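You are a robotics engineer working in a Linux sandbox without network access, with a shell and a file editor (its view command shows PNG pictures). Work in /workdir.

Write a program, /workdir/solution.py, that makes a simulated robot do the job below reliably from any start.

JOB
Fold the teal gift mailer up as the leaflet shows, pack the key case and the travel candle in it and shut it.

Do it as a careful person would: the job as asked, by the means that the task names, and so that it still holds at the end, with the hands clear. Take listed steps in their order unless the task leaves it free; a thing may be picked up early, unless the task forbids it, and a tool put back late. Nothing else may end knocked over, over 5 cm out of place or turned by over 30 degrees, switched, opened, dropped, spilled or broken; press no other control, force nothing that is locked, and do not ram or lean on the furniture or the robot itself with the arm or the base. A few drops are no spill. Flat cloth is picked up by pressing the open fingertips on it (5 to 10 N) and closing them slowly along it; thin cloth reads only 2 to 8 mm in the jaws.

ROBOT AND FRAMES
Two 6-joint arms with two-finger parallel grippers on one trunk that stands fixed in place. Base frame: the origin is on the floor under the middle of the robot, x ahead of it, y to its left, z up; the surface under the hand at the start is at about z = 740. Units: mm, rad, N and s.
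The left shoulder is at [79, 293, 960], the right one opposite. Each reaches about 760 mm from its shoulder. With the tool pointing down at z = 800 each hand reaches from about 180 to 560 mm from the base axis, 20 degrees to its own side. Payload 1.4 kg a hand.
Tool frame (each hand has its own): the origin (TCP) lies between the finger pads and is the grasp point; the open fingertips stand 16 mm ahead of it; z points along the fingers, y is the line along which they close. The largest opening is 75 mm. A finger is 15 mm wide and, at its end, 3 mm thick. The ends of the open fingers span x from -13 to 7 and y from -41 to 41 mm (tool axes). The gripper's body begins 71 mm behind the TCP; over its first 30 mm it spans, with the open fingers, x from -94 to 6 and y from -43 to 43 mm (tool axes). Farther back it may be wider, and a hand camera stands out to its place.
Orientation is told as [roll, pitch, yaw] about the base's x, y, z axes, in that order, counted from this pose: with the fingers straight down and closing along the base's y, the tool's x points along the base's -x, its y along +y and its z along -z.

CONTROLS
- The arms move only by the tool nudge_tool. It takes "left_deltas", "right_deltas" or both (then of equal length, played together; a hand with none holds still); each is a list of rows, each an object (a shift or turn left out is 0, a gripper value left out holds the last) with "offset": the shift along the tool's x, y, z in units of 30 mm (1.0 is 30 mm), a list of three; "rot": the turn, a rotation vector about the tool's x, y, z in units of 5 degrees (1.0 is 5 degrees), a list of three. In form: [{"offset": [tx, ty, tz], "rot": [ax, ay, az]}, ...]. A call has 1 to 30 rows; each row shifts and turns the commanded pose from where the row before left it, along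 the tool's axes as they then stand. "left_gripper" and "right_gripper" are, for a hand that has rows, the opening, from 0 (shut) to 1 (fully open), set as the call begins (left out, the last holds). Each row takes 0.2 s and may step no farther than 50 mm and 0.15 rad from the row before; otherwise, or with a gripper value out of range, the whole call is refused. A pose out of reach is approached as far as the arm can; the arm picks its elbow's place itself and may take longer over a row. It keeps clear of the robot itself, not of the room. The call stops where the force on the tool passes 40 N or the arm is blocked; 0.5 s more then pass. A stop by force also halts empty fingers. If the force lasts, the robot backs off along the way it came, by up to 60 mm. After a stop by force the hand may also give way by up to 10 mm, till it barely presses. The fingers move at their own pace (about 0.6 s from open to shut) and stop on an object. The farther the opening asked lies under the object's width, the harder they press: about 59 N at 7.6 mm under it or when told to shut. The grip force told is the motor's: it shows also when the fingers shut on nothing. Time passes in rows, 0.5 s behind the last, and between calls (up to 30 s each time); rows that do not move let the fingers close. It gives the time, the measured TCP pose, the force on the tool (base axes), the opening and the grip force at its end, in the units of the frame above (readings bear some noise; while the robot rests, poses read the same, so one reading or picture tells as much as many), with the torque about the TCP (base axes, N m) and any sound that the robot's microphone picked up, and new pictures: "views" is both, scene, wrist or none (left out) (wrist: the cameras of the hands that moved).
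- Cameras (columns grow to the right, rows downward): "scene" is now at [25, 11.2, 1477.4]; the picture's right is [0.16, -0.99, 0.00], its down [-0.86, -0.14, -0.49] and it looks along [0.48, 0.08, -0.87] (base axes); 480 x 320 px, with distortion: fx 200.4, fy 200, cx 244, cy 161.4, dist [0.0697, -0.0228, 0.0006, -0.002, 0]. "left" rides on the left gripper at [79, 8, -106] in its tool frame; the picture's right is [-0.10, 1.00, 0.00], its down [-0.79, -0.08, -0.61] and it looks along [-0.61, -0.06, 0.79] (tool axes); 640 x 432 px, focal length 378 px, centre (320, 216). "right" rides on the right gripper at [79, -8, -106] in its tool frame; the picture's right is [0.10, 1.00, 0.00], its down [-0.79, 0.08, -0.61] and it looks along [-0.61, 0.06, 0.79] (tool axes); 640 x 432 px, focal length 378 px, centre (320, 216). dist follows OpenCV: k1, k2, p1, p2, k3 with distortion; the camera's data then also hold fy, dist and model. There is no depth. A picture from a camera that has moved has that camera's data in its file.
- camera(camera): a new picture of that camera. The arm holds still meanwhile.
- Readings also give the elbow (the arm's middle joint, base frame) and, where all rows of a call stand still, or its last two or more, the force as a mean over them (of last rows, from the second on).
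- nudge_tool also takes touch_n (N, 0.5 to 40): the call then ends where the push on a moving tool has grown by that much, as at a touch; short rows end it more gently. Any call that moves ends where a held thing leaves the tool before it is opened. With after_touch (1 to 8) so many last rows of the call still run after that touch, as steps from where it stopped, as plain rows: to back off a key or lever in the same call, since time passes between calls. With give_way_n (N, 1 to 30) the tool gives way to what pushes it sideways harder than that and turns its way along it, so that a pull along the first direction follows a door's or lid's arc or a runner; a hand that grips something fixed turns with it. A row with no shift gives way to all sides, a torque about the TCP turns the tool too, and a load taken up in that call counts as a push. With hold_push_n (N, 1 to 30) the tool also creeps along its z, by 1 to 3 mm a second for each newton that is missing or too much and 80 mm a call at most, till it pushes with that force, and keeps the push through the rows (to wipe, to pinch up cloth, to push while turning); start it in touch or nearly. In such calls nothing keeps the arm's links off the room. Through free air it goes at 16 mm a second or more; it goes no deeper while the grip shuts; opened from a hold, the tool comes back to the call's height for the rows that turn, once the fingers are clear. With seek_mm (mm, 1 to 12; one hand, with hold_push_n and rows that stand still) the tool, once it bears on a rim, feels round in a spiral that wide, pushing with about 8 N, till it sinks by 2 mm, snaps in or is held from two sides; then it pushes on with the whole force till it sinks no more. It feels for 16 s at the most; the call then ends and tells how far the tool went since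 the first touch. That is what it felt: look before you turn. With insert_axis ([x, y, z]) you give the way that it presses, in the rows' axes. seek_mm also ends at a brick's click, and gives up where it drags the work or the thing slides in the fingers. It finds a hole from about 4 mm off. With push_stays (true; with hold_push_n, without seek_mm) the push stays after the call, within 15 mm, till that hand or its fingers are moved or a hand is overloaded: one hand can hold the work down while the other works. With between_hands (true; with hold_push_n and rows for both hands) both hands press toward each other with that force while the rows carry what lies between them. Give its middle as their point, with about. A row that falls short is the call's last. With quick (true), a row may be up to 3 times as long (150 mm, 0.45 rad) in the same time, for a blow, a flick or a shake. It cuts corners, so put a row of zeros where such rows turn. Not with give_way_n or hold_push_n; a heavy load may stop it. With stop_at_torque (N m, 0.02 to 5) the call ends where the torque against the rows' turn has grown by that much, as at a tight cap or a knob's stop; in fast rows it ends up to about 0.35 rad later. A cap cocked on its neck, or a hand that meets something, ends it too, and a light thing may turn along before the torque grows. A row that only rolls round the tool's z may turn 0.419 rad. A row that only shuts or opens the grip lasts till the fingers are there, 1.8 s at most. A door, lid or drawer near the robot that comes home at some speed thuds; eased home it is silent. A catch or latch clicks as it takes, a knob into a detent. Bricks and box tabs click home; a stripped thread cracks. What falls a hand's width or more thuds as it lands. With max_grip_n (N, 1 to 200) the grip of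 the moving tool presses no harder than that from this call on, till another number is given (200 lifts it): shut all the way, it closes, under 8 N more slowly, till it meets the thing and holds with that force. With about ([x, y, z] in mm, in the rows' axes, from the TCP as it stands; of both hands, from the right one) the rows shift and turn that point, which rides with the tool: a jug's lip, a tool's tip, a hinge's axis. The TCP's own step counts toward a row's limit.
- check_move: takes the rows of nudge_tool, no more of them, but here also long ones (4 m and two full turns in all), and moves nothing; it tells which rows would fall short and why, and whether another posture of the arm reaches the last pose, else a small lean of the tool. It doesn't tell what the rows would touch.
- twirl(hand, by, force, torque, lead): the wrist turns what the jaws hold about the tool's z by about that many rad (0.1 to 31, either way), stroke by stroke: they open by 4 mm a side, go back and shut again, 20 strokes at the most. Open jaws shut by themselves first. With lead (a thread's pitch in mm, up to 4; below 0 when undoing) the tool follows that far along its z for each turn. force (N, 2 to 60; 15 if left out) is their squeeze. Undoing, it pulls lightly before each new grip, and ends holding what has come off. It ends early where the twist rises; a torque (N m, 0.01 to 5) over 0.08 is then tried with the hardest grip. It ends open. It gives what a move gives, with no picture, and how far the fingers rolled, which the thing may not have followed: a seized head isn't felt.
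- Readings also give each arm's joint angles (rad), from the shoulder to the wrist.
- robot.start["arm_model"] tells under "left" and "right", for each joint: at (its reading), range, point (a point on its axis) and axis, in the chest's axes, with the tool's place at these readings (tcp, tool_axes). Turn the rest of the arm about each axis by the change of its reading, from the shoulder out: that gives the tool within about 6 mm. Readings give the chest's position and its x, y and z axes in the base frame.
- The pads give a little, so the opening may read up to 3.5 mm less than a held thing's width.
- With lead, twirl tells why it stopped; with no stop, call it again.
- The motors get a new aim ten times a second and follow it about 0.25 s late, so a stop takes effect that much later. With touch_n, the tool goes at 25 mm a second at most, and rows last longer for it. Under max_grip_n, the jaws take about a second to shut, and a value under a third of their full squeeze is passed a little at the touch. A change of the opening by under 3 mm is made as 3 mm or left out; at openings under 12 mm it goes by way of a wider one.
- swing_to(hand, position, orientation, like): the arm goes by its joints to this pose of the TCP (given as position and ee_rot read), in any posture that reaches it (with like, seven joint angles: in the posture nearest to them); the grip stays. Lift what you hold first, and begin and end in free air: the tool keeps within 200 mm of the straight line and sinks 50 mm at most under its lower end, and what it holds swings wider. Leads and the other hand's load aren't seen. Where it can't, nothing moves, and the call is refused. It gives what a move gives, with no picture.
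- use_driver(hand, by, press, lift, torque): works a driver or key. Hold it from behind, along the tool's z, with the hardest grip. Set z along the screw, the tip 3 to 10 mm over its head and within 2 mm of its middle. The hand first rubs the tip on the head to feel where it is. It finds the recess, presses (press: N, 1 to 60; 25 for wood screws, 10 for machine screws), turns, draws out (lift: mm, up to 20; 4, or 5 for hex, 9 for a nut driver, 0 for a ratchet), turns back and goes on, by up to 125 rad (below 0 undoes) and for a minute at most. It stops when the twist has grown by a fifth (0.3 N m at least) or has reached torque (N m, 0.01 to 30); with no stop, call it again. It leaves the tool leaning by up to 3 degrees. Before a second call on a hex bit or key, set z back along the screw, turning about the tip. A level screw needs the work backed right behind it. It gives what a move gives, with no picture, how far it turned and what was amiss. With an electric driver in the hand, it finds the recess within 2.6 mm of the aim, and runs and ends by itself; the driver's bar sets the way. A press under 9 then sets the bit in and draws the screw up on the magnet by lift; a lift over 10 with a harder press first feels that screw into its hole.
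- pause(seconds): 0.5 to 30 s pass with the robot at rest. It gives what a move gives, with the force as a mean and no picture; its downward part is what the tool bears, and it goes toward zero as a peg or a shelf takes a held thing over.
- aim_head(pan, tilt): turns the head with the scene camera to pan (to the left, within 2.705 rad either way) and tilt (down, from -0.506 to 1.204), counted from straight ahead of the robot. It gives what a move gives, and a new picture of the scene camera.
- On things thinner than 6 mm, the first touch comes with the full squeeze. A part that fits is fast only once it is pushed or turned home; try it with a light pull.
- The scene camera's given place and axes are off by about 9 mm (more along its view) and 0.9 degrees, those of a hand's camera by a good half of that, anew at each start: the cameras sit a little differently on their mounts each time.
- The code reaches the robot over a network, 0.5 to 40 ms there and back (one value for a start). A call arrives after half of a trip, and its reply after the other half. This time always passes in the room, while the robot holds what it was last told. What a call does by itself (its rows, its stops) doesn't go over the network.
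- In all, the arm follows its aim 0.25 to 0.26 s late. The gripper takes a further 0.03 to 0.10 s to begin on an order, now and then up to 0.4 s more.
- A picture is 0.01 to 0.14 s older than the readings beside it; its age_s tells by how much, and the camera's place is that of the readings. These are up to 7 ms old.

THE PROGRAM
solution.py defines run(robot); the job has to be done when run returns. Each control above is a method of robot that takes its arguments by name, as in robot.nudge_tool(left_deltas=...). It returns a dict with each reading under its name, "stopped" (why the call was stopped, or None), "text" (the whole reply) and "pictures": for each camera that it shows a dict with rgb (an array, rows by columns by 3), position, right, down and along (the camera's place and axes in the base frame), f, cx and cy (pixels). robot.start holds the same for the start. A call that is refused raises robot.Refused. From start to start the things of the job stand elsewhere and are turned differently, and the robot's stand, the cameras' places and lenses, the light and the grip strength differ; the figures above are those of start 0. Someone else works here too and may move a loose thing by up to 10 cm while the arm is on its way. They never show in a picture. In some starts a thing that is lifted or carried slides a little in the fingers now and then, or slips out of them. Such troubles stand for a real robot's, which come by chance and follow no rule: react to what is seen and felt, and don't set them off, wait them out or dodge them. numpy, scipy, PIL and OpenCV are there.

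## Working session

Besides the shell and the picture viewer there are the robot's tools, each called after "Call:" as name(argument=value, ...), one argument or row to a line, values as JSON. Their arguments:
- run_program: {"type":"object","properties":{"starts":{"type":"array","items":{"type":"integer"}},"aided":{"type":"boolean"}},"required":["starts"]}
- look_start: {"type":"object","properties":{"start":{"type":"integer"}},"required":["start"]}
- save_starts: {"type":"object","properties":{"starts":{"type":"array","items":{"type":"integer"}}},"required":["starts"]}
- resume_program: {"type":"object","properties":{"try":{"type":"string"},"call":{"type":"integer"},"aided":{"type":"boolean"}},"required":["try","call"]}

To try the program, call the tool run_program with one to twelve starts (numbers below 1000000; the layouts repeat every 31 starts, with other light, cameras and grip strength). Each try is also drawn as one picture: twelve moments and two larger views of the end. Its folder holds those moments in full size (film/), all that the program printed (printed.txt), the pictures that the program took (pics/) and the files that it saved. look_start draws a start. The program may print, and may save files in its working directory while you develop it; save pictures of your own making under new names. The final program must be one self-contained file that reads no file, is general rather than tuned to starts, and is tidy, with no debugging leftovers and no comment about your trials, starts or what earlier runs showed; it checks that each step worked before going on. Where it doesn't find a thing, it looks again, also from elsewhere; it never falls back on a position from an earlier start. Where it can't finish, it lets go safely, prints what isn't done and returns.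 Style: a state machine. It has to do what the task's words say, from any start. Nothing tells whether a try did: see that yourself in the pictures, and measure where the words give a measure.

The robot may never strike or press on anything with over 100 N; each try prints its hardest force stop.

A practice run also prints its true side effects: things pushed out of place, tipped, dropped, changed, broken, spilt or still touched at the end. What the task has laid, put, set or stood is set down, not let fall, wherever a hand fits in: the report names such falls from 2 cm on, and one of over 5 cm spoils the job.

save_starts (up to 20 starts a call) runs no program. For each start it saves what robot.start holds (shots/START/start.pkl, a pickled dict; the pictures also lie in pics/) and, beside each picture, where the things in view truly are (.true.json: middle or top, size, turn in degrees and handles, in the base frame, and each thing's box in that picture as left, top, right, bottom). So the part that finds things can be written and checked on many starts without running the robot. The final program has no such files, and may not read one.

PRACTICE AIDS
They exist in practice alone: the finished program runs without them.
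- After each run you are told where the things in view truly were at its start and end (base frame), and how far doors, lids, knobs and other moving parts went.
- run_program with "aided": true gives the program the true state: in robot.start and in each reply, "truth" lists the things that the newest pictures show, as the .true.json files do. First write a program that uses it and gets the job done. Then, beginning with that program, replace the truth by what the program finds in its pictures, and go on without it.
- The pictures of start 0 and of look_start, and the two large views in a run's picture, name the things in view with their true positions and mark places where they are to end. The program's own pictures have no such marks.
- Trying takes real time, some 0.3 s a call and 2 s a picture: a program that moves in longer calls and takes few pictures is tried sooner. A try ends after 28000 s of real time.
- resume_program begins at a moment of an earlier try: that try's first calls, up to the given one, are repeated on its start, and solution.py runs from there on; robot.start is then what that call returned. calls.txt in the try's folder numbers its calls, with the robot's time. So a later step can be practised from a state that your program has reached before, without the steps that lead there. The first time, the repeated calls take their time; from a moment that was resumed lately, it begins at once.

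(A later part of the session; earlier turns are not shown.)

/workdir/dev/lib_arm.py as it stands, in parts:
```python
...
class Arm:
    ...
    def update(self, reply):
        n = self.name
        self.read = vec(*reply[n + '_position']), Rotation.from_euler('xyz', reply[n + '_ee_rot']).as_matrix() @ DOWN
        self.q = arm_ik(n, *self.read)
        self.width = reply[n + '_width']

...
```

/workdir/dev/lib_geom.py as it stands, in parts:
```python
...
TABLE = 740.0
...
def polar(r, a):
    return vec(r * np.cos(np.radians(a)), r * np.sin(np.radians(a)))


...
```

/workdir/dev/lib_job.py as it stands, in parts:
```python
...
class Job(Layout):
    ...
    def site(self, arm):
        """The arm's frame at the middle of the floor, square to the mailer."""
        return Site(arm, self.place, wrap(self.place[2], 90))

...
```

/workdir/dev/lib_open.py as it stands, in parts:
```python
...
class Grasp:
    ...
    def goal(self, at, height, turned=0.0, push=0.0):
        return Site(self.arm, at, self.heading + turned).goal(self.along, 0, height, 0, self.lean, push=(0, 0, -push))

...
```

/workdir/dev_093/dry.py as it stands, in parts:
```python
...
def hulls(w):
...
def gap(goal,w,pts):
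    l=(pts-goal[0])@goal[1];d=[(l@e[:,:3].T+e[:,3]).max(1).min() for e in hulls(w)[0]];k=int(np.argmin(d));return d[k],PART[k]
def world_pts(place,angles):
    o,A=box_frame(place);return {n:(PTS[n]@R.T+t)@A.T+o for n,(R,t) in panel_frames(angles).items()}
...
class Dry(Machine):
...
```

```bash
cd /workdir; cat dev/lib_arm.py; cat dev/y.py; cat dev/x.py; cat dev/mk.sh; cat /tmp/w8.py
```

```text
# ---------------------------------------------------------------- moving

class Failure(Exception):
    """A step did not work out."""


def expect(condition, trouble):
    if not condition:
        raise Failure(trouble)


JOINT_LAG = np.radians([0.25, 0.7, 0.55, 0.35, 0.3, 0.35])    # how far friction keeps a joint behind its aim
JOINT_STIFFNESS = vec(80, 80, 80, 10, 10, 10) * 1000            # N mm a rad
NO_PUSH = np.zeros(3)
SHORT_ROW = re.compile(r'(\w+) hand out of reach.*?row (\d+)(?:.*?short by ([\d.]+) mm)?')


class Arm:
    """One arm: its readings, its calibration and the aim that it was last given."""

    def __init__(self, name, reply):
        self.name, self.side = name, SIDE[name]
        self.err = ERROR_MEAN.copy()
        self.mount = vec(79.47, 7.72 * self.side, -105.76), MOUNT_AXES[name]
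        self.mount_fitted, self.load = False, None
        self.way = np.zeros(6)
        self.lead = np.array([-JOINT_LAG, JOINT_LAG])
        self.update(reply)
        self.restart(self.read)
        self.aim_is_known = True

    def restart(self, likely_aim):
        """Takes the pose in which the arm stands for its goal."""
        self.sent, self.q_goal, self.goal = likely_aim, self.q, (*self.pose(), NO_PUSH)
        self.aim_is_known = False

    def update(self, reply):
        n = self.name
        self.read = vec(*reply[n + '_position']), Rotation.from_euler('xyz', reply[n + '_ee_rot']).as_matrix() @ DOWN
        self.q = arm_ik(n, *self.read)
        self.width = reply[n + '_width']

    def pose(self):
        return true_pose(self.name, self.q, self.way, self.err)

    def tip(self):
        p, R = self.pose()
        return p + TIP * R[:, 2]

    def path(self, grip=None):
        return Path(self, grip)

    def camera_pose(self, q, way, err=None):
        p, R = true_pose(self.name, q, way, self.err if err is None else err)
        return p + R @ self.mount[0], R @ self.mount[1]

    def joints_for(self, pose):
        """The joint readings at which the tool truly has this pose."""
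        p, R = pose[:2]
        for _ in range(3):
            at = true_pose(self.name, arm_ik(self.name, p, R), 0.0, self.err)
            p, R = p + pose[0] - at[0], pose[1] @ at[1].T @ R
        return arm_ik(self.name, p, R)

    def reaches(self, poses, margin=0.05):
        joints = np.array([self.joints_for(pose) for pose in poses])
        return bool((joints > JOINT_LOW + margin).all() and (joints < JOINT_HIGH - margin).all())

    def eased(self, goal, margin=0.035):
        """The goal, with the hand turned about its fingertips as far as it takes to keep the joints off their limits."""
        if self.reaches([goal], margin):
            return goal
        (p, R, push), bounds = goal, (JOINT_LOW + margin, JOINT_HIGH - margin)

        def miss(q):
            at, axes = true_pose(self.name, q, 0.0, self.err)
            return np.r_[at - p + TIP * (axes - R)[:, 2], turn_of(R.T @ axes) * (0.3, 0.1, 0.3)]

        fit = least_squares(miss, np.clip(self.joints_for(goal), *bounds), bounds=bounds)
        expect(np.linalg.norm(fit.fun) < 1.6, 'the %s hand does not reach %s' % (self.name, np.round(p)))
        return (*true_pose(self.name, fit.x, 0.0, self.err), push)

    def within_reach(self, goal):
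        """The goal, drawn toward an easy pose as far as it takes to reach it."""
        easy = Site(self).goal(330, 300, 190, 0, 15)
        return next((near for near in (blend(goal, easy, t) for t in np.linspace(0, 1, 34)) if self.reaches([near])), easy)

    def can(self, goals, slack=0.0):
        """Whether the arm reaches these goals with ease and keeps its hand, wrist and camera off the trunk."""
        for p, R, _ in goals:
            for part, least_x, free_z in (((-44, 0, -166.3), 215, 985), (self.mount[0], 212, 910),
                                          ((-94, 45, -55), 175, 985), ((-94, -45, -55), 175, 985)):
                x, _, z = p + R @ part
                if x < least_x - slack and z < free_z:
                    return False
        return self.reaches(goals, 0.12)

    def jacobian(self, q):
        """How the fingertips move with each joint."""
        tips = [p + TIP * R[:, 2] for p, R in (arm_chain(self.name, q + 1e-4 * e)[-1] for e in np.eye(7, 6))]
        return (np.array(tips[:6]) - tips[6]) / 1e-4

    def strain(self, q, push):
        """How far the soft joints have to be aimed beyond their angles for this push."""
        return self.jacobian(q) @ push / JOINT_STIFFNESS if push.any() else 0.0

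    def lead_now(self):
        return (self.lead[0] * (1 - self.way) + self.lead[1] * (1 + self.way)) / 2 + BACKLASH * self.way

    def aim(self, goal):
        """The pose to command next, so that the tool truly has the goal's pose and push."""
        q = self.joints_for(goal)
        self.way = np.clip(self.way + (q - self.q_goal) / 0.004, -1, 1)
        self.goal, self.q_goal = goal, q
        return arm_chain(self.name, q + self.lead_now() + self.strain(q, goal[2]))[-1]

    def rows_needed(self, a, b):
        """How many rows it takes from one aim to the next, so that neither the tool nor a joint goes too fast."""
        swing = np.abs(arm_ik(self.name, *a) - arm_ik(self.name, *b)).max()
        return max(rows_between(a, b, 48, 8.3), int(np.ceil(swing / 0.2)))

    def row(self, aim):
        last, self.sent = self.sent, aim
        return row_between(last, aim)

    def learn_lag(self):
        """Corrects the lead of each joint that has come to rest off its goal in free air."""
        miss = self.q_goal + BACKLASH * self.way - self.q
        for j in np.flatnonzero(np.abs(miss) > 0.0006):
            if abs(self.way[j]) > 0.5:
                k = int(self.way[j] > 0)
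                self.lead[k, j] = np.clip(self.lead[k, j] + miss[j], *np.sort((2 * k - 1) * vec(-1, 3.5) * JOINT_LAG[j]))
            self.way[j] = np.sign(miss[j])


def row_between(a, b):
    return {'offset': (a[1].T @ (b[0] - a[0]) / 30).tolist(), 'rot': (turn_of(a[1].T @ b[1]) / 5).tolist()}


def rows_between(a, b, step, turn_step):
    n = max(np.linalg.norm(b[0] - a[0]) / step, np.linalg.norm(turn_of(a[1].T @ b[1])) / turn_step)
    return max(1, int(np.ceil(n - 1e-6)))


class Path:
    """The goals (position, axes, push) of one arm, one a row, and the opening for its gripper."""

    def __init__(self, arm, grip):
        self.arm, self.grip, self.goals, self.end = arm, grip, [], arm.goal

    def to(self, *goals, step=36.0, turn_step=6.5):
        for goal in goals:
            n = max(rows_between(self.end, goal, step, turn_step), int(np.ceil(np.linalg.norm(goal[2] - self.end[2]) / 5)))
            n *= not all(np.allclose(a, b) for a, b in zip(self.end, goal))
            self.goals += [blend(self.end, goal, (k + 1) / n) for k in range(n)]
            self.end = goal
        return self

    def shift(self, by, step=36.0):
        """Goes on by this much in the base frame, without pushing."""
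        return self.to((self.end[0] + by, self.end[1], NO_PUSH), step=step)

    def over(self, goal, height):
        """Goes to the goal with the fingertips at least this high over the table on the way."""
        def raised(pose):
            return pose[0] + (0, 0, max(0.0, TABLE + height - (pose[0] + TIP * pose[1][:, 2])[2])), pose[1], NO_PUSH

        first = len(self.goals)
        self.to(raised(self.end), raised(goal), goal, step=44, turn_step=7.5)
        self.goals[first:-1] = [self.arm.within_reach(way) for way in self.goals[first:-1]]
        return self

    def push(self, force):
        return self.to((*self.end[:2], vec(*force)))

    def wait(self, rows):
        self.goals += [self.end] * rows
        return self


class Site:
    """A frame on the table for one arm: u runs ahead, w out to the arm's own side and z up."""

    def __init__(self, arm, origin=(0, 0), heading=0.0):
        self.arm, self.heading = arm, heading
        self.origin, self.axes = vec(*origin[:2], TABLE), rot_z(heading) * (1, arm.side, 1)

    def goal(self, u, w, z, yaw=0.0, lean=0.0, roll=0.0, at=(0, 0), push=(0, 0, 0)):
        """The goal that has the fingertips' point at (toward the camera, outward) at this place.
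        With yaw the hand's back turns outward, with roll the fingers point inward, with lean to its back."""
        s = self.arm.side
        R = rot_z(self.heading + s * yaw) @ rot_x(-s * roll) @ rot_y(-lean) @ DOWN
        return self.origin + self.axes @ vec(u, w, z) - R @ vec(at[0], s * at[1], TIP), R, self.axes @ vec(*push)

    def of(self, point):
        return (point - self.origin) @ self.axes

    def tip(self, at=(0, 0)):
        p, R = self.arm.pose()
        return self.of(p + R @ vec(at[0], self.arm.side * at[1], TIP))


class Body:
    """Both arms and the cameras."""

    def __init__(self, robot):
        self.robot = robot
        self.left, self.right = Arm('left', robot.start), Arm('right', robot.start)
        self.arms = (self.left, self.right)
        self.reply, self.clicks, self.moved_last = robot.start, 0, ()
        self.head_fix = np.zeros(3), np.eye(3)

    def listen(self, reply):
        self.clicks += 'click' in str(reply.get('heard', ''))
        return reply

    def note(self, reply):
        self.reply = self.listen(reply)
        for arm in self.arms:
            arm.update(reply)
        return reply

    def play(self, *paths, **options):
        """Moves the arms along their paths together."""
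        for path in paths:
            path.wait(max(1, *(len(p.goals) for p in paths)) - len(path.goals))
            path.goals = [path.arm.eased(goal) for goal in path.goals]
        arms = self.moved_last = [path.arm for path in paths]
        aims = [[arm.aim(goal) for arm, goal in zip(arms, goals)] for goals in zip(*(path.goals for path in paths))]
        grips = {path.arm.name + '_gripper': float(np.clip(path.grip / 75.0, 0, 1)) for path in paths if path.grip is not None}
        for _ in range(20):
            played = [[arm.sent for arm in arms]]
            while aims and len(played) <= 30:
                n = max(map(Arm.rows_needed, arms, played[-1], aims[0]))
                played.append([blend(a, b, 1 / n) for a, b in zip(played[-1], aims[0])] if n > 1 else aims.pop(0))
            rows = {arm.name + '_deltas': [arm.row(aim) for aim in own] for arm, own in zip(arms, zip(*played[1:]))}
            reply = self.note(self.robot.nudge_tool(**rows, **grips, **options))
            why = reply['stopped'] or ''
            short = 'now the measured' not in why and SHORT_ROW.search(reply['text'])
            if 'left the tool' in why and not any(arm.load for arm in self.arms):
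                idle = [arm for arm in self.arms if arm not in arms]
                aims = [row + [arm.sent for arm in idle] for row in played[int(re.search(r'row (\d+)', why)[1]):] + aims]
                arms = arms + idle
                for arm in arms:
                    arm.sent = arm.read
            elif why and not short:
                for arm in self.arms:
                    arm.restart(arm.read)
                raise Failure(why)
            elif short:
                row, missing = int(short[2]), float(short[3] or 0)
                for arm, before, aim in zip(arms, played[row - 1], played[row]):
                    share = 1 - (arm.name == short[1]) * missing / max(np.linalg.norm(aim[0] - before[0]), missing, 1.0)
                    arm.restart(blend(before, aim, share))
                raise Failure(short[0])
            if not aims:
                return
        raise Failure('the move is stopped again and again')

    def renew_aim(self, arm):
        """In free air: gives the arm its aim outright, where a move that ended early has left it in doubt."""
        if not arm.aim_is_known:
            orientation = Rotation.from_matrix(arm.sent[1] @ DOWN).as_euler('xyz')
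            self.note(self.robot.swing_to(hand=arm.name, position=arm.sent[0].tolist(), orientation=orientation.tolist(),
                                          like=self.reply[arm.name + '_joint angles']))
            arm.aim_is_known = True

    def allows(self, arm, goals, margin=6):
        """Whether the robot lets the arm go to these goals, even a little nearer to its trunk."""
        joints = [arm.joints_for((p - (margin, 0, 0), R)) for p, R, _ in goals]
        aims = [arm.sent] + [arm_chain(arm.name, q + arm.strain(q, goal[2]))[-1] for q, goal in zip(joints, goals)]
        rows = [row_between(a, b) for a, b in zip(aims, aims[1:])]
        return 'fall short' not in self.robot.check_move(**{arm.name + '_deltas': rows})['text']

    def settle(self, *arms, within=0.7, tries=3):
        """Corrects the aims till the tools, free of contact, rest at their goals."""
        for _ in range(tries):
            arms = [arm for arm in arms if np.linalg.norm(arm.tip() - arm.goal[0] - TIP * arm.goal[1][:, 2]) > within]
            if not arms:
                break
            for arm in arms:
                arm.learn_lag()
            self.play(*(arm.path() for arm in arms))

    def pause(self, seconds):
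        self.note(self.robot.pause(seconds=seconds))

    def aim_head(self, pan, tilt):
        self.note(self.robot.aim_head(pan=pan, tilt=tilt))

    def look(self, arm=None):
        camera = arm.name if arm else 'scene'
        view = View(self.listen(self.robot.camera(camera=camera))['pictures'][camera], arm)
        if not arm:
            view.pos, view.axes = view.pos + view.axes @ self.head_fix[0], view.axes @ self.head_fix[1]
        return view

    def correct_head(self, view, pos, axes):
        """Learns how the scene camera sits on the head from its true pose in this view."""
        given = view.axes @ self.head_fix[1].T
        self.head_fix = self.head_fix[0] + given.T @ (pos - view.pos), given.T @ axes


# ---------------------------------------------------------------- calibration

def calibrate(arms, series):
    """Fits the arms' errors to the camera poses seen over the flat blank. Each series of such sightings
    has the blank in one place, roughly known; the fitted places are returned."""
    n, floor = len(ERROR_MEAN), np.diag(vec(0.4, 0.4, 0.4, 0.12, 0.12, 0.12) ** 2)
    seen = [(k, view, pos, R, np.linalg.cholesky(np.linalg.inv(2 * np.linalg.inv(info + 1e-3 * np.eye(6)) + floor)).T)
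            for k, (_, sightings) in enumerate(series) for view, (pos, R, info) in sightings]
    rough = np.array([place for place, _ in series])

    def residual(x):
        errs, places = dict(zip(arms, x[:2 * n].reshape(2, n))), x[2 * n:].reshape(-1, 3)
        r = [((places - rough) / (7, 7, 0.6)).ravel()] + [(e - ERROR_MEAN) / ERROR_SPREAD for e in errs.values()]
        for k, view, pos, R, weight in seen:
            (origin, axes), (p, A) = box_frame(places[k]), view.arm.camera_pose(view.q, view.way, errs[view.arm])
            r.append(weight @ np.r_[axes.T @ (p - origin) - pos, turn_of(axes.T @ A @ R.T)])
        return np.concatenate(r)

    fit = least_squares(residual, np.r_[arms[0].err, arms[1].err, rough.ravel()], method='lm', max_nfev=300)
    fit = least_squares(residual, fit.x, x_scale='jac', loss='soft_l1', f_scale=3, max_nfev=6)
    for arm, err in zip(arms, fit.x[:2 * n].reshape(2, n)):
        arm.err = err
        arm.goal = (*true_pose(arm.name, arm.q_goal, 0.0, err), arm.goal[2])
    return fit.x[2 * n:].reshape(-1, 3), np.sqrt(np.mean(fit.fun[rough.size + 2 * n:] ** 2))
def experiment(j):
    j.restore('094_start66',383)
    np.set_printoptions(precision=3)
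    a=j.right; hold=j.site(a)
    def backing(lid):
        u, w = np.interp(lid, (24, 34), (61, 53.3)), np.interp(lid, (8, 34), (115, 18))
        return hold.goal(u, w, 38, -35, 14, 50, (6.5, 0))
    beside = hold.goal(30, 180, 70, -15, 14, 35)
    def say(k): print(k,(a.read[0]).round(),'off',(a.read[0]-a.sent[0]).round(),'q',np.round(a.q,2),'dq',a.q-arm_ik('right',*a.sent),j.body.reply['right_contact_force'])
    say('start')
    goals=a.path().to(backing(24),backing(0)).to(beside,step=14).goals
    for k,g in enumerate(goals):
        p=a.path();p.goals=[g]
        try:j.play(p)
        except Failure as e:print(e)
        say(k)
    j.body.pause(2);say('pause')
def experiment(j):
    j.run()
#!/bin/bash
# mk.sh exp.py : library + debug + experiment -> solution.py
cd /workdir; cat dev/lib_geom.py dev/lib_see.py dev/lib_fit.py dev/lib_arm.py dev/lib_open.py dev/lib_job.py $(ls dev/lib_run.py 2>/dev/null) dev/dbg.py $1 > solution.py; python3 -m py_compile solution.py
exec(open('/workdir/dev/dry.py').read())
j=Dry((420,0,-90));j.angles.update({'front':88,'back':91,('outer',1):34});a=j.right;W=world_pts(j.place,j.angles);flap=np.concatenate([W[k,1] for k in ('outer','top','inner')])
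for roll in (38,30,24):
  for ang,rad in ((20,145),(24,106),(27,106),(32,106)):
    g=j.site(a).goal(-26,*(polar(rad,ang)+(88.2,1.3)),0,25,roll,(0,-32.5));P=hulls(60)[1]@g[1].T+g[0]
    print(roll,ang,rad,'low %.1f'%(P[:,2].min()-TABLE),'flap gap %.1f'%(gap(g,60,flap)[0]-1.3),gap(g,60,flap)[1])
```

```bash
cd /workdir; cp -r dev dev_094; cat > /tmp/w8.py <<'E'
exec(open('/workdir/dev/dry.py').read())
for rest in (31,34,37):
  j=Dry((420,0,-90));j.angles.update({'front':88,'back':91,('outer',1):rest});a=j.right;W=world_pts(j.place,j.angles);flap=np.concatenate([W[k,1] for k in ('outer','top','inner')])
  for roll in (38,34,31):
    for ang,rad in ((20,145),(24,106),(25,106),(26,106)):
      g=j.site(a).goal(-26,*(polar(rad,ang)+(88.2,1.3)),0,25,roll,(0,-32.5));P=hulls(60)[1]@g[1].T+g[0]
      print(rest,roll,ang,rad,'low %.1f'%(P[:,2].min()-TABLE),'flap gap %.1f'%(gap(g,60,flap)[0]-1.3),gap(g,60,flap)[1])
E
python3 /tmp/w8.py; grep -h "fit" runs/094*/printed.txt | head -5; ls runs | tail -15; cat /tmp/w2.py
```

```text
31 38 20 145 low 8.9 flap gap 31.5 tip
31 38 24 106 low 2.4 flap gap 1.4 tip
31 38 25 106 low 4.1 flap gap -0.1 tip
31 38 26 106 low 5.8 flap gap -1.6 tip
31 34 20 145 low 12.4 flap gap 31.8 tip
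31 34 24 106 low 5.9 flap gap -0.1 tip
31 34 25 106 low 7.6 flap gap -1.4 tip
31 34 26 106 low 9.3 flap gap -2.8 tip
31 31 20 145 low 15.2 flap gap 31.9 tip
31 31 24 106 low 8.7 flap gap -1.1 tip
31 31 25 106 low 10.4 flap gap -2.5 tip
31 31 26 106 low 12.1 flap gap -3.8 tip
34 38 20 145 low 8.9 flap gap 37.2 tip
34 38 24 106 low 2.4 flap gap 6.7 fing
34 38 25 106 low 4.1 flap gap 5.5 fing
34 38 26 106 low 5.8 flap gap 4.1 tip
34 34 20 145 low 12.4 flap gap 37.3 tip
34 34 24 106 low 5.9 flap gap 5.0 fing
34 34 25 106 low 7.6 flap gap 3.9 fing
34 34 26 106 low 9.3 flap gap 2.5 tip
34 31 20 145 low 15.2 flap gap 37.2 tip
34 31 24 106 low 8.7 flap gap 3.7 fing
34 31 25 106 low 10.4 flap gap 2.6 fing
34 31 26 106 low 12.1 flap gap 1.4 tip
37 38 20 145 low 8.9 flap gap 43.1 tip
37 38 24 106 low 2.4 flap gap 11.7 fing
37 38 25 106 low 4.1 flap gap 10.5 fing
37 38 26 106 low 5.8 flap gap 9.3 fing
37 34 20 145 low 12.4 flap gap 43.0 tip
37 34 24 106 low 5.9 flap gap 9.7 fing
37 34 25 106 low 7.6 flap gap 8.6 fing
37 34 26 106 low 9.3 flap gap 7.4 fing
37 31 20 145 low 15.2 flap gap 42.8 tip
37 31 24 106 low 8.7 flap gap 8.1 fing
37 31 25 106 low 10.4 flap gap 7.1 fing
37 31 26 106 low 12.1 flap gap 6.0 fing
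093_start85
093_start98
094_start31
094_start33
094_start34
094_start37
094_start38
094_start43
094_start44
094_start45
094_start66
094_start70
094_start71
094_start78
095_start66
exec(open('/workdir/dev/dry.py').read())
j=Dry((402,20,-90))
j.angles.update({'front':89,'back':89,'lid':0,'tuck':56})
for s in (1,-1): j.angles.update({('outer',s):90,('top',s):90,('inner',s):90,('front ear',s):88,('back ear',s):88,('wing',s):95})
orig=j.fake_play
def play(*paths,**o):
    if len(paths)==1 and paths[0].arm is j.right and j.angles['lid']>=70: print('skip retreat');return
    orig(*paths,**o)
j.play=play
j.tuck_in(j.left);j.press_lid(j.left)
```

```bash
cd /workdir; for d in runs/094_start*; do grep -A3 "let go" $d/printed.txt | grep fit | awk '{printf "%s ", $NF}'; done; echo; grep -B3 -A8 "FAIL" runs/094_start71/printed.txt | head -60
```

```text
(no output)
```

```bash
cd /workdir; ls runs/094_start71; cat dev/dbg.py; head -c 1500 runs/094_start71/printed.txt
```

```text
calls.txt
film
film.png
log.pkl
pics
printed.txt
solution.py
trace.txt


# ---------------------------------------------------------------- development only
import pickle, os, copy
np.set_printoptions(precision=1, suppress=True, linewidth=170)
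LOG = []; PICS = []; TRUTH = {}
NAMES = {'front wall': 'front', 'back wall': 'back', 'lid': 'lid', 'tuck flap': 'tuck'}
for _w, _s in (('left', -1), ('right', 1)):
    NAMES.update({f'{_w} {a}': (b, _s) for a, b in (('outer wall', 'outer'), ('wall top', 'top'), ('inner wall', 'inner'), ('front ear', 'front ear'), ('back ear', 'back ear'), ('lid wing', 'wing'))})
def short(c): return c[:2] if isinstance(c, str) else ''.join(w[0] for w in c[0].split()) + 'LR'[c[1] > 0]
DUMMY = {h + k: v for h in SIDE for k, v in (('_position', (330, 300 * SIDE[h], 900)), ('_ee_rot', (0, 0, 0)), ('_width', 0), ('_contact_force', (0, 0, 0)))}
class Spy:
    def __init__(s, robot):
        s.r = robot; s.start = dict(DUMMY, **robot.start); s.Refused = robot.Refused; s.n = 0; s.body = s.job = None; s.time = 0; s.eat(robot.start)
    def eat(s, r):
        s.time = r.get('time', s.time)
        for t in r.get('truth') or []: TRUTH[t['name'].replace('teal gift mailer', '').strip()] = dict(t, n=s.n)
        for l in r.get('text', '').split('\n'):
            if s.n and ('sound' in l or 'heard' in l or 'click' in l or 'thud' in l): note('   SOUND', s.n + OFFSET[0], l[:150])
    def __getattr__(s, name):
        def call(**kw):
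            r = getattr(s.r, name)(**kw); s.n += 1; s.eat(r)
            e = dict(n=s.n + OFFSET[0], name=name, reply={k: v for k, v in r.items() if k != 'pictures'})
            if s.body: e['arms'] = {a.name: dict(sent=a.sent, goal=a.goal, way=a.way.copy(), lead=a.lead.copy(), err=a.err.copy(), mount=a.mount, q=a.q, width=a.width) for a in s.body.arms}
            if s.job:
                e['job'] = copy.deepcopy({k: v for k, v in s.job.__dict__.items() if k not in ('body', 'left', 'right', 'arms', 'play', 'spy', 'series', 'items', 'only', 'mishaps') and not callable(v)})
                e['items'] = [dict(i.__dict__) for i in s.job.items]; e['body'] = dict(head_fix=s.body.head_fix, clicks=s.body.clicks)
            e['kw'] = kw; LOG.append(e)
            for c, p in (r.get('pictures') or {}).items(): PICS.append(dict(p, cam=c, log=len(LOG) - 1, n=s.n + OFFSET[0]))
            return r
        return call
def true_angles(since=-1): return {c: TRUTH[n]['now'] for n, c in NAMES.items() if n in TRUTH and TRUTH[n]['n'] > since}
def true_place(n):
    t = TRUTH['']; P = [(0, 0)]; Q = [t['centre'][:2]]
    for name, c in NAMES.items():
        if name in TRUTH and TRUTH[name]['n'] == t['n'] and PANELS[c][0] == 'floor': P.append(PANELS[c][1][:2]); Q.append(TRUTH[name]['pivot'][:2])
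    P, Q = np.array(P, float), np.array(Q, float)
    return least_squares(lambda x: np.r_[(P @ rot_z(x[2])[:2, :2].T + x[:2] - Q).ravel(), x[2] - t['yaw']], vec(*t['centre'][:2], t['yaw'])).x
def dump(): pickle.dump((LOG, PICS), open('log.pkl', 'wb'))
OFFSET = [0]
import builtins
FILE = []
def note(*a):
    FILE.append(' '.join(f'{x:.2f}' if isinstance(x, float) else str(x) for x in a)); open('trace.txt', 'w').write('\n'.join(FILE) + '\n')
class Dev(Machine):
    quiet = False; only = ()
    def __init__(s, robot):
        s.spy = Spy(robot); Machine.__init__(s, s.spy); s.spy.body = s.body; s.spy.job = s; s.bias = np.zeros(3)
    def trace(s, label, *more):
        if s.quiet: return
        a = true_angles(s.spy.n - 1); t = TRUTH.get('', {})
        if label in ('==', 'FAIL', 'attempt'): return note(label, s.spy.n + OFFSET[0], *more)
        note(f'{s.spy.n + OFFSET[0]} {s.spy.time:.0f}s', label, *more, ' '.join(f'{short(c)}={v:.0f}' for c, v in a.items() if abs(v) > 1.6 and (not s.only or short(c) in s.only)), '|', *((true_place(0), t['tilt'] or '') if t.get('n') == s.spy.n else ()),
              *(vec(*TRUTH[i.name]['centre'], TRUTH[i.name]['yaw']) for i in s.items if any(m is i.name for m in more) and i.name in TRUTH))
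    def checkpoint(s, name): print('CHECKPOINT', name, 'call', s.spy.n + OFFSET[0])
    def restore(s, run, call):
        log = pickle.load(open(f'/workdir/runs/{run}/log.pkl', 'rb'))[0]; e = [e for e in log if e['n'] == call][0]; OFFSET[0] = call
        s.__dict__.update(e.get('job', {})); s.body.__dict__.update(e.get('body', {}))
        for i, d in zip(s.items, e.get('items', ())): i.__dict__.update(d)
        for a in s.arms:
            a.__dict__.update(e['arms'][a.name]); a.q_goal = a.joints_for(a.goal)
            if 'now the measured' in str([x for x in log if x['n'] == call][0]['reply'].get('stopped')): print('RESTORED AT A STOP')
            a.update([x for x in log if x['n'] <= call and 'left_position' in x['reply']][-1]['reply'])
def run(robot):
    job = Dev(robot)
    try: experiment(job)
    except Failure as e: print('FAIL', e)
    finally: dump()
rolling in the right wall: stopped in row 11 (right hand): the force on the tool passed its limit at 40 N (the readings are from after the stop); the commanded pose is now the measured one
The mailer is folded, packed and shut.
```

```bash
cd /workdir; for d in runs/094_start*; do grep -A3 "let go" $d/trace.txt | grep " fit " | awk -F']' '{print $2}' | awk '{printf "%s/%s ", $3, $0 ~ /o[LR]=/ ? "" : ""}'; done; echo; grep -B8 -A8 "FAIL" runs/094_start71/trace.txt | cut -c1-220| head -60
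```

```text
34/ 35/ |/ 35/ 35/ tL=94/ 33/ 34/ |/ 35/ 36/ |/ 34/ 34/ tL=94/ 33/ 34/ tL=93/ 35/ 35/ tL=92/ 35/ 35/ |/ 34/ 35/ 103/ oL=90/ 34/ 35/ |/ 35/ 34/ tL=93/ 34/ 35/ |/ 
213 454s under [-22.  203.1  14.3] fr=88 ba=90 oL=90 tL=92 iL=87 feL=89 beL=89 oR=5 tR=5 iR=5 feR=88 | [421.6   0.  -93. ] 
214 457s upright fr=88 ba=90 oL=90 tL=92 iL=87 feL=89 beL=89 oR=76 tR=8 iR=7 feR=88 | [421.6   0.  -93. ] 
215 458s let go fr=88 ba=90 oL=90 tL=92 iL=87 feL=89 beL=89 feR=88 | [421.6  -0.  -93. ] 
217 462s fit [429.3   5.5 -93.2] 0.95 88 34 oL=90 tL=92 iL=87 feL=89 beL=89 oR=34 feR=88 beR=84 | [423.7   1.  -93.7] 
219 467s round lid [ 53.7  66.7 104.9] [ 54.4  67.  104.3] fr=88 ba=90 oL=90 tL=92 iL=87 feL=89 beL=89 | [423.6   0.7 -93.7] 
220 470s pinched 2.40 fr=88 ba=90 oL=90 tL=92 iL=87 feL=89 beL=89 | [423.4   1.  -93.6] 1
221 471s lid held [ 48.5  70.1 101.8] fr=88 ba=90 oL=90 tL=92 iL=87 feL=89 beL=89 | [422.    2.  -93.2] 
222 471s fit [427.4   6.  -92.6] 0.95 fr=88 ba=90 oL=90 tL=92 iL=87 feL=89 beL=89 | [422.    2.  -93.2] 
FAIL 223 stopped in row 11 (right hand): the force on the tool passed its limit at 40 N (the readings are from after the stop); the commanded pose is now the measured one
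== 231 right_wall
232 488s fit [427.9   5.9 -92.8] 0.96 88 33 -0  | [423.   1. -93.] 
234 494s round lid [ 53.6  67.  105.1] [ 54.4  67.  104.3] fr=88 ba=90 oL=90 tL=92 iL=87 feL=89 beL=89 beR=84 | [422.7   1.  -93.3] 
235 497s pinched 2.40 fr=88 ba=90 oL=90 tL=92 iL=87 feL=89 beL=89 beR=84 | [425.1   2.  -93.7] 1
236 498s lid held [ 52.4  67.9 108.1] fr=88 ba=90 li=2 oL=90 tL=92 iL=87 feL=89 beL=89 beR=84 | [426.4   2.  -93.6] 
237 498s fit [432.   6. -93.] 0.94 fr=88 ba=90 li=2 oL=90 tL=92 iL=87 feL=89 beL=89 beR=84 | [426.4   2.  -93.6] 
239 504s upright li=2 oL=90 tL=92 iL=87 beL=89 oR=90 tR=5 iR=4 feR=90 beR=90 | [426.3   2.  -93.7] 
240 506s rolled [-15.7  48.5  89. ] li=2 oL=90 tL=92 iL=87 beL=89 oR=90 tR=48 iR=13 feR=90 beR=90 | [426.3   2.  -93.7] 
```

```bash
cd /workdir; cat /tmp/w7.py; python3 /tmp/w7.py 094 2>&1 | tail -70
```

```text
exec(open('/workdir/dev/dry.py').read())
import glob
def rowsof(e,h):
    rows=e['kw'].get(h+'_deltas');p,R=e['arms'][h]['sent'];out=[(p,R)]
    for r in rows[::-1]:
        R=R@turn(vec(*r['rot'])*5).T;p=p-R@vec(*r['offset'])*30;out.append((p,R))
    return out[::-1]
tip=lambda g:g[0]+TIP*g[1][:,2]
J=Dry((0,0,0))
for f in sorted(glob.glob(f'/workdir/runs/{sys.argv[1]}*/log.pkl')):
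    L,P=pickle.load(open(f,'rb'));T=open(f.replace('log.pkl','trace.txt')).read().split('\n');st=[(int(t.split()[1]),t.split()[2]) for t in T if t.startswith('==')]
    bl=[(int(t.split()[0]),np.array(re.search(r'\[([^\]]*)\]',t)[1].split(),float)) for t in T if re.match(r'\d+ \d+s blank',t)]
    for e in L:
        if e['name']!='nudge_tool' or [s for n,s in st if n<e['n']][-1]!='line_up' or not any(a['goal'][2].any() for a in e['arms'].values()):continue
        b0=[p for n,p in bl if n<e['n']][-1];b1=[p for n,p in bl if n>e['n']][0];txt=f"{f[18:25]} {e['n']} turn {wrap(b1[2]-b0[2]):.0f}"
        for h in SIDE:
            if h+'_deltas' not in e['kw']:continue
            a=getattr(J,h);a.err=e['arms'][h]['err'];r=e['reply'];W=rowsof(e,h);rd=vec(*r[h+'_position']),Rotation.from_euler('xyz',r[h+'_ee_rot']).as_matrix()@DOWN
            q=arm_ik(h,*rd);t=tip(true_pose(h,q,0,a.err));t0=tip(true_pose(h,arm_ik(h,*W[0]),0,a.err));Jq=a.jacobian(q);C=Jq.T@(Jq/JOINT_STIFFNESS[:,None]);d=unit((tip(W[-1])-tip(W[-3]))*(1,1,0))
            l0=(t0[:2]-b0[:2])@rot_z(b0[2])[:2,:2];l1=(t[:2]-b1[:2])@rot_z(b1[2])[:2,:2]
            txt+=f" | {h[0]} at {l0.round()} slip {(l1-l0).round()} on {int(on_blank(t[None,:2],b1)[0])} lock {d@C[:,2]/C[2,2]:.2f} q3 {q[2]:.2f} F {np.round(r[h+'_contact_force'])}"
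        print(txt,'STOP' if r['stopped'] else '')
start31 47 turn 10 | l at [110. -70.] slip [-21.  28.] on 1 lock 0.00 q3 1.78 F [-2.  4.  6.] | r at [-31. 229.] slip [-21.  19.] on 1 lock 0.36 q3 1.77 F [-6.  4.  6.] 
start31 53 turn 18 | l at [ 65. -78.] slip [9. 8.] on 1 lock -0.04 q3 1.83 F [5. 0. 5.] | r at [  5. 225.] slip [-17.  11.] on 1 lock 0.87 q3 1.64 F [-6.  1.  5.] 
start33 44 turn -11 | l at [-173.  -28.] slip [ 6. 16.] on 1 lock 0.87 q3 1.52 F [-9.  6.  8.] | r at [179.  -6.] slip [16. 18.] on 1 lock -0.54 q3 2.04 F [-6.  3.  9.] 
start33 50 turn -48 | l at [-176.  -29.] slip [-32.  38.] on 0 lock 0.58 q3 0.60 F [-11.   7.   9.] | r at [ -4. 222.] slip [12.  2.] on 1 lock -0.96 q3 1.72 F [6. 1. 4.] 
start33 56 turn -9 | l at [-55. -81.] slip [-11.  -3.] on 1 lock 0.69 q3 0.96 F [-5.  2.  6.] | r at [-32. 222.] slip [1. 6.] on 1 lock -0.91 q3 1.57 F [5. 1. 5.] 
start34 46 turn -9 | l at [-179.   -5.] slip [12. 11.] on 1 lock 1.10 q3 1.91 F [-4.  6.  9.] | r at [176. -27.] slip [17. -4.] on 1 lock -0.56 q3 2.29 F [3. 2. 4.] 
start34 52 turn -43 | l at [-179.  -29.] slip [-20.  43.] on 1 lock 0.74 q3 0.92 F [-11.   4.   7.] | r at [101.  71.] slip [ -8. -32.] on 1 lock 0.00 q3 2.21 F [ 4. -2.  4.] 
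start34 58 turn -40 | l at [-58. -85.] slip [-35.   7.] on 1 lock 0.69 q3 0.85 F [-11.   3.   6.] | r at [ 34. 223.] slip [ 26. -19.] on 1 lock 0.00 q3 1.99 F [ 4. -2.  5.] 
start34 64 turn -5 | l at [-55. -80.] slip [-5. -5.] on 1 lock 0.62 q3 1.06 F [-10.   2.   6.] | r at [-33. 223.] slip [-0.  3.] on 1 lock -0.64 q3 1.50 F [ 7. -2.  6.] 
start37 46 turn -11 | l at [-172.  -26.] slip [34.  4.] on 1 lock 0.43 q3 1.45 F [-3.  5.  5.] | r at [ 51. 163.] slip [37. 12.] on 1 lock -0.68 q3 1.90 F [5. 2. 4.] 
start37 52 turn -36 | l at [-103.  -78.] slip [-42.  24.] on 0 lock 0.81 q3 1.23 F [0. 0. 0.] | r at [ -1. 222.] slip [0. 2.] on 1 lock -0.83 q3 1.61 F [-5.  0.  1.] STOP
start37 65 turn -12 | l at [-55. -82.] slip [-23.   1.] on 1 lock 0.66 q3 0.92 F [-11.   3.   7.] | r at [  4. 222.] slip [3. 1.] on 1 lock -0.76 q3 1.74 F [ 7. -2.  4.] 
start37 71 turn -2 | l at [-55. -80.] slip [-7. -4.] on 1 lock 0.70 q3 0.99 F [-9.  3.  7.] | r at [-31. 223.] slip [0. 6.] on 1 lock -0.78 q3 1.51 F [ 5. -0.  6.] 
start38 45 turn 9 | l at [176. -18.] slip [-10.  13.] on 1 lock -0.03 q3 1.78 F [5. 2. 6.] | r at [-173.   28.] slip [-20.   2.] on 1 lock -0.09 q3 0.99 F [-2.  3.  5.] 
start38 51 turn 45 | l at [178. -18.] slip [32. 45.] on 0 lock 0.67 q3 1.77 F [ 5. -1.  5.] | r at [  4. 233.] slip [-22.   2.] on 1 lock 0.37 q3 1.62 F [-6.  1.  6.] 
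start38 57 turn 17 | l at [ 65. -79.] slip [9. 6.] on 1 lock -0.53 q3 1.82 F [ 6. -1.  4.] | r at [  6. 226.] slip [-12.   4.] on 1 lock 0.90 q3 1.60 F [-7. -1.  7.] 
start43 62 turn 9 | l at [183. -19.] slip [ -8. -10.] on 1 lock 0.30 q3 1.76 F [-5.  0.  7.] | r at [-30. 230.] slip [-21. -15.] on 1 lock 0.71 q3 1.73 F [-8. -1.  7.] 
start43 68 turn 28 | l at [ 64. -77.] slip [21. 11.] on 1 lock -0.43 q3 1.77 F [ 6. -0.  3.] | r at [-30. 230.] slip [-20.  -3.] on 1 lock 0.91 q3 1.50 F [-7.  0.  5.] 
start44 48 turn -52 | l at [-99. -77.] slip [-17.   3.] on 1 lock 0.60 q3 0.61 F [-11.   6.   8.] | r at [  1. 226.] slip [17. -5.] on 1 lock -1.27 q3 2.10 F [4. 0. 4.] 
start45 45 turn -12 | l at [-98. -73.] slip [15. 23.] on 1 lock 0.52 q3 1.12 F [-5.  5.  6.] | r at [-47. 165.] slip [11. 28.] on 1 lock -0.39 q3 1.49 F [4. 4. 4.] 
start45 51 turn -19 | l at [-55. -82.] slip [-15.   5.] on 1 lock 0.72 q3 0.92 F [-9.  5.  5.] | r at [  3. 222.] slip [9. 6.] on 1 lock -1.00 q3 1.77 F [6. 1. 5.] 
start66 64 turn -11 | l at [-177.  -28.] slip [-1. -5.] on 1 lock -0.85 q3 1.62 F [ 8. -2.  4.] | r at [ 87. 168.] slip [-24.  42.] on 1 lock -0.90 q3 1.60 F [ 3.  0. 12.] 
start66 70 turn -35 | l at [-102.  -78.] slip [-49.  16.] on 0 lock 0.68 q3 0.96 F [-12.   8.  12.] | r at [ -1. 222.] slip [23. -7.] on 1 lock -0.72 q3 1.71 F [ 6. -0.  4.] 
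start66 76 turn -13 | l at [-57. -83.] slip [-32.   3.] on 1 lock 0.68 q3 1.07 F [-10.   4.   6.] | r at [  3. 222.] slip [5. 0.] on 1 lock -0.47 q3 1.71 F [ 7. -4.  6.] 
start66 82 turn -4 | l at [-56. -82.] slip [-12.  -4.] on 1 lock 0.66 q3 0.98 F [-9.  3.  6.] | r at [-31. 223.] slip [-5.  5.] on 1 lock 0.31 q3 1.36 F [-7.  0.  6.] 
start70 76 turn 8 | l at [  2. -71.] slip [-17. -25.] on 1 lock 0.57 q3 0.94 F [-7.  5.  5.] | r at [-99.  79.] slip [-33. -25.] on 0 lock 0.81 q3 1.27 F [-10.  -0.   6.] 
start70 90 turn 26 | l at [122.   1.] slip [71. 53.] on 0 lock 0.00 q3 1.39 F [-1.  6.  7.] | r at [ 42. 232.] slip [-26.   1.] on 1 lock 0.43 q3 1.58 F [-8.  2.  6.] 
start70 107 turn 16 | l at [181. -21.] slip [27. 17.] on 0 lock 0.34 q3 1.30 F [ 5. -2.  4.] | r at [ 42. 226.] slip [-7.  3.] on 1 lock 0.52 q3 1.88 F [-5.  0.  6.] 
start70 113 turn 2 | l at [ 63. -80.] slip [9. 2.] on 1 lock -0.65 q3 1.75 F [5. 0. 6.] | r at [ 41. 224.] slip [-3.  9.] on 1 lock 0.44 q3 1.89 F [3. 1. 6.] 
start71 46 turn 11 | l at [ 29. 228.] slip [  7. -15.] on 1 lock 0.89 q3 1.70 F [-5.  5.  6.] | r at [-125.    3.] slip [ 10. -20.] on 1 lock -0.46 q3 1.68 F [-2.  4.  6.] 
start71 52 turn 46 | l at [ 87. 170.] slip [-24.  14.] on 1 lock -0.08 q3 1.90 F [ 6. -1.  3.] | r at [-180.    5.] slip [  9. -31.] on 1 lock 0.87 q3 1.69 F [-8. -0.  7.] 
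start71 58 turn 50 | l at [175. -20.] slip [ 3. 20.] on 1 lock -0.98 q3 2.12 F [4. 0. 5.] | r at [-174.   29.] slip [ -4. -22.] on 1 lock 0.57 q3 0.85 F [-8. -2.  5.] 
start71 66 turn 46 | l at [179. -18.] slip [26. 36.] on 1 lock 0.62 q3 1.73 F [-1.  6.  7.] | r at [  5. 230.] slip [-22.   2.] on 1 lock 0.28 q3 1.63 F [-8. -0.  7.] 
start71 72 turn 12 | l at [ 65. -79.] slip [3. 0.] on 1 lock -0.53 q3 1.78 F [ 6. -1.  5.] | r at [  4. 224.] slip [-9.  2.] on 1 lock 0.88 q3 1.68 F [-6. -1.  7.] 
start78 46 turn -10 | l at [-172.  -27.] slip [14. 13.] on 1 lock 0.51 q3 1.37 F [-5.  4.  6.] | r at [ 50. 166.] slip [22. 10.] on 1 lock -0.56 q3 1.58 F [7. 4. 5.] 
start78 52 turn -40 | l at [-103.  -78.] slip [-45.  20.] on 0 lock 0.73 q3 0.82 F [-17.   9.  13.] | r at [ -1. 224.] slip [13. -4.] on 1 lock -0.90 q3 1.79 F [7. 0. 5.] 
start78 58 turn -9 | l at [-55. -81.] slip [-20.   0.] on 1 lock 0.63 q3 0.89 F [-9.  3.  6.] | r at [-33. 224.] slip [-1.  2.] on 1 lock 0.33 q3 1.50 F [ 6. -1.  8.] 
start78 64 turn -2 | l at [-55. -80.] slip [-8. -3.] on 1 lock 0.69 q3 0.94 F [-11.   3.   7.] | r at [-33. 225.] slip [-3.  9.] on 1 lock 0.88 q3 1.49 F [-3.  1.  8.] 
```

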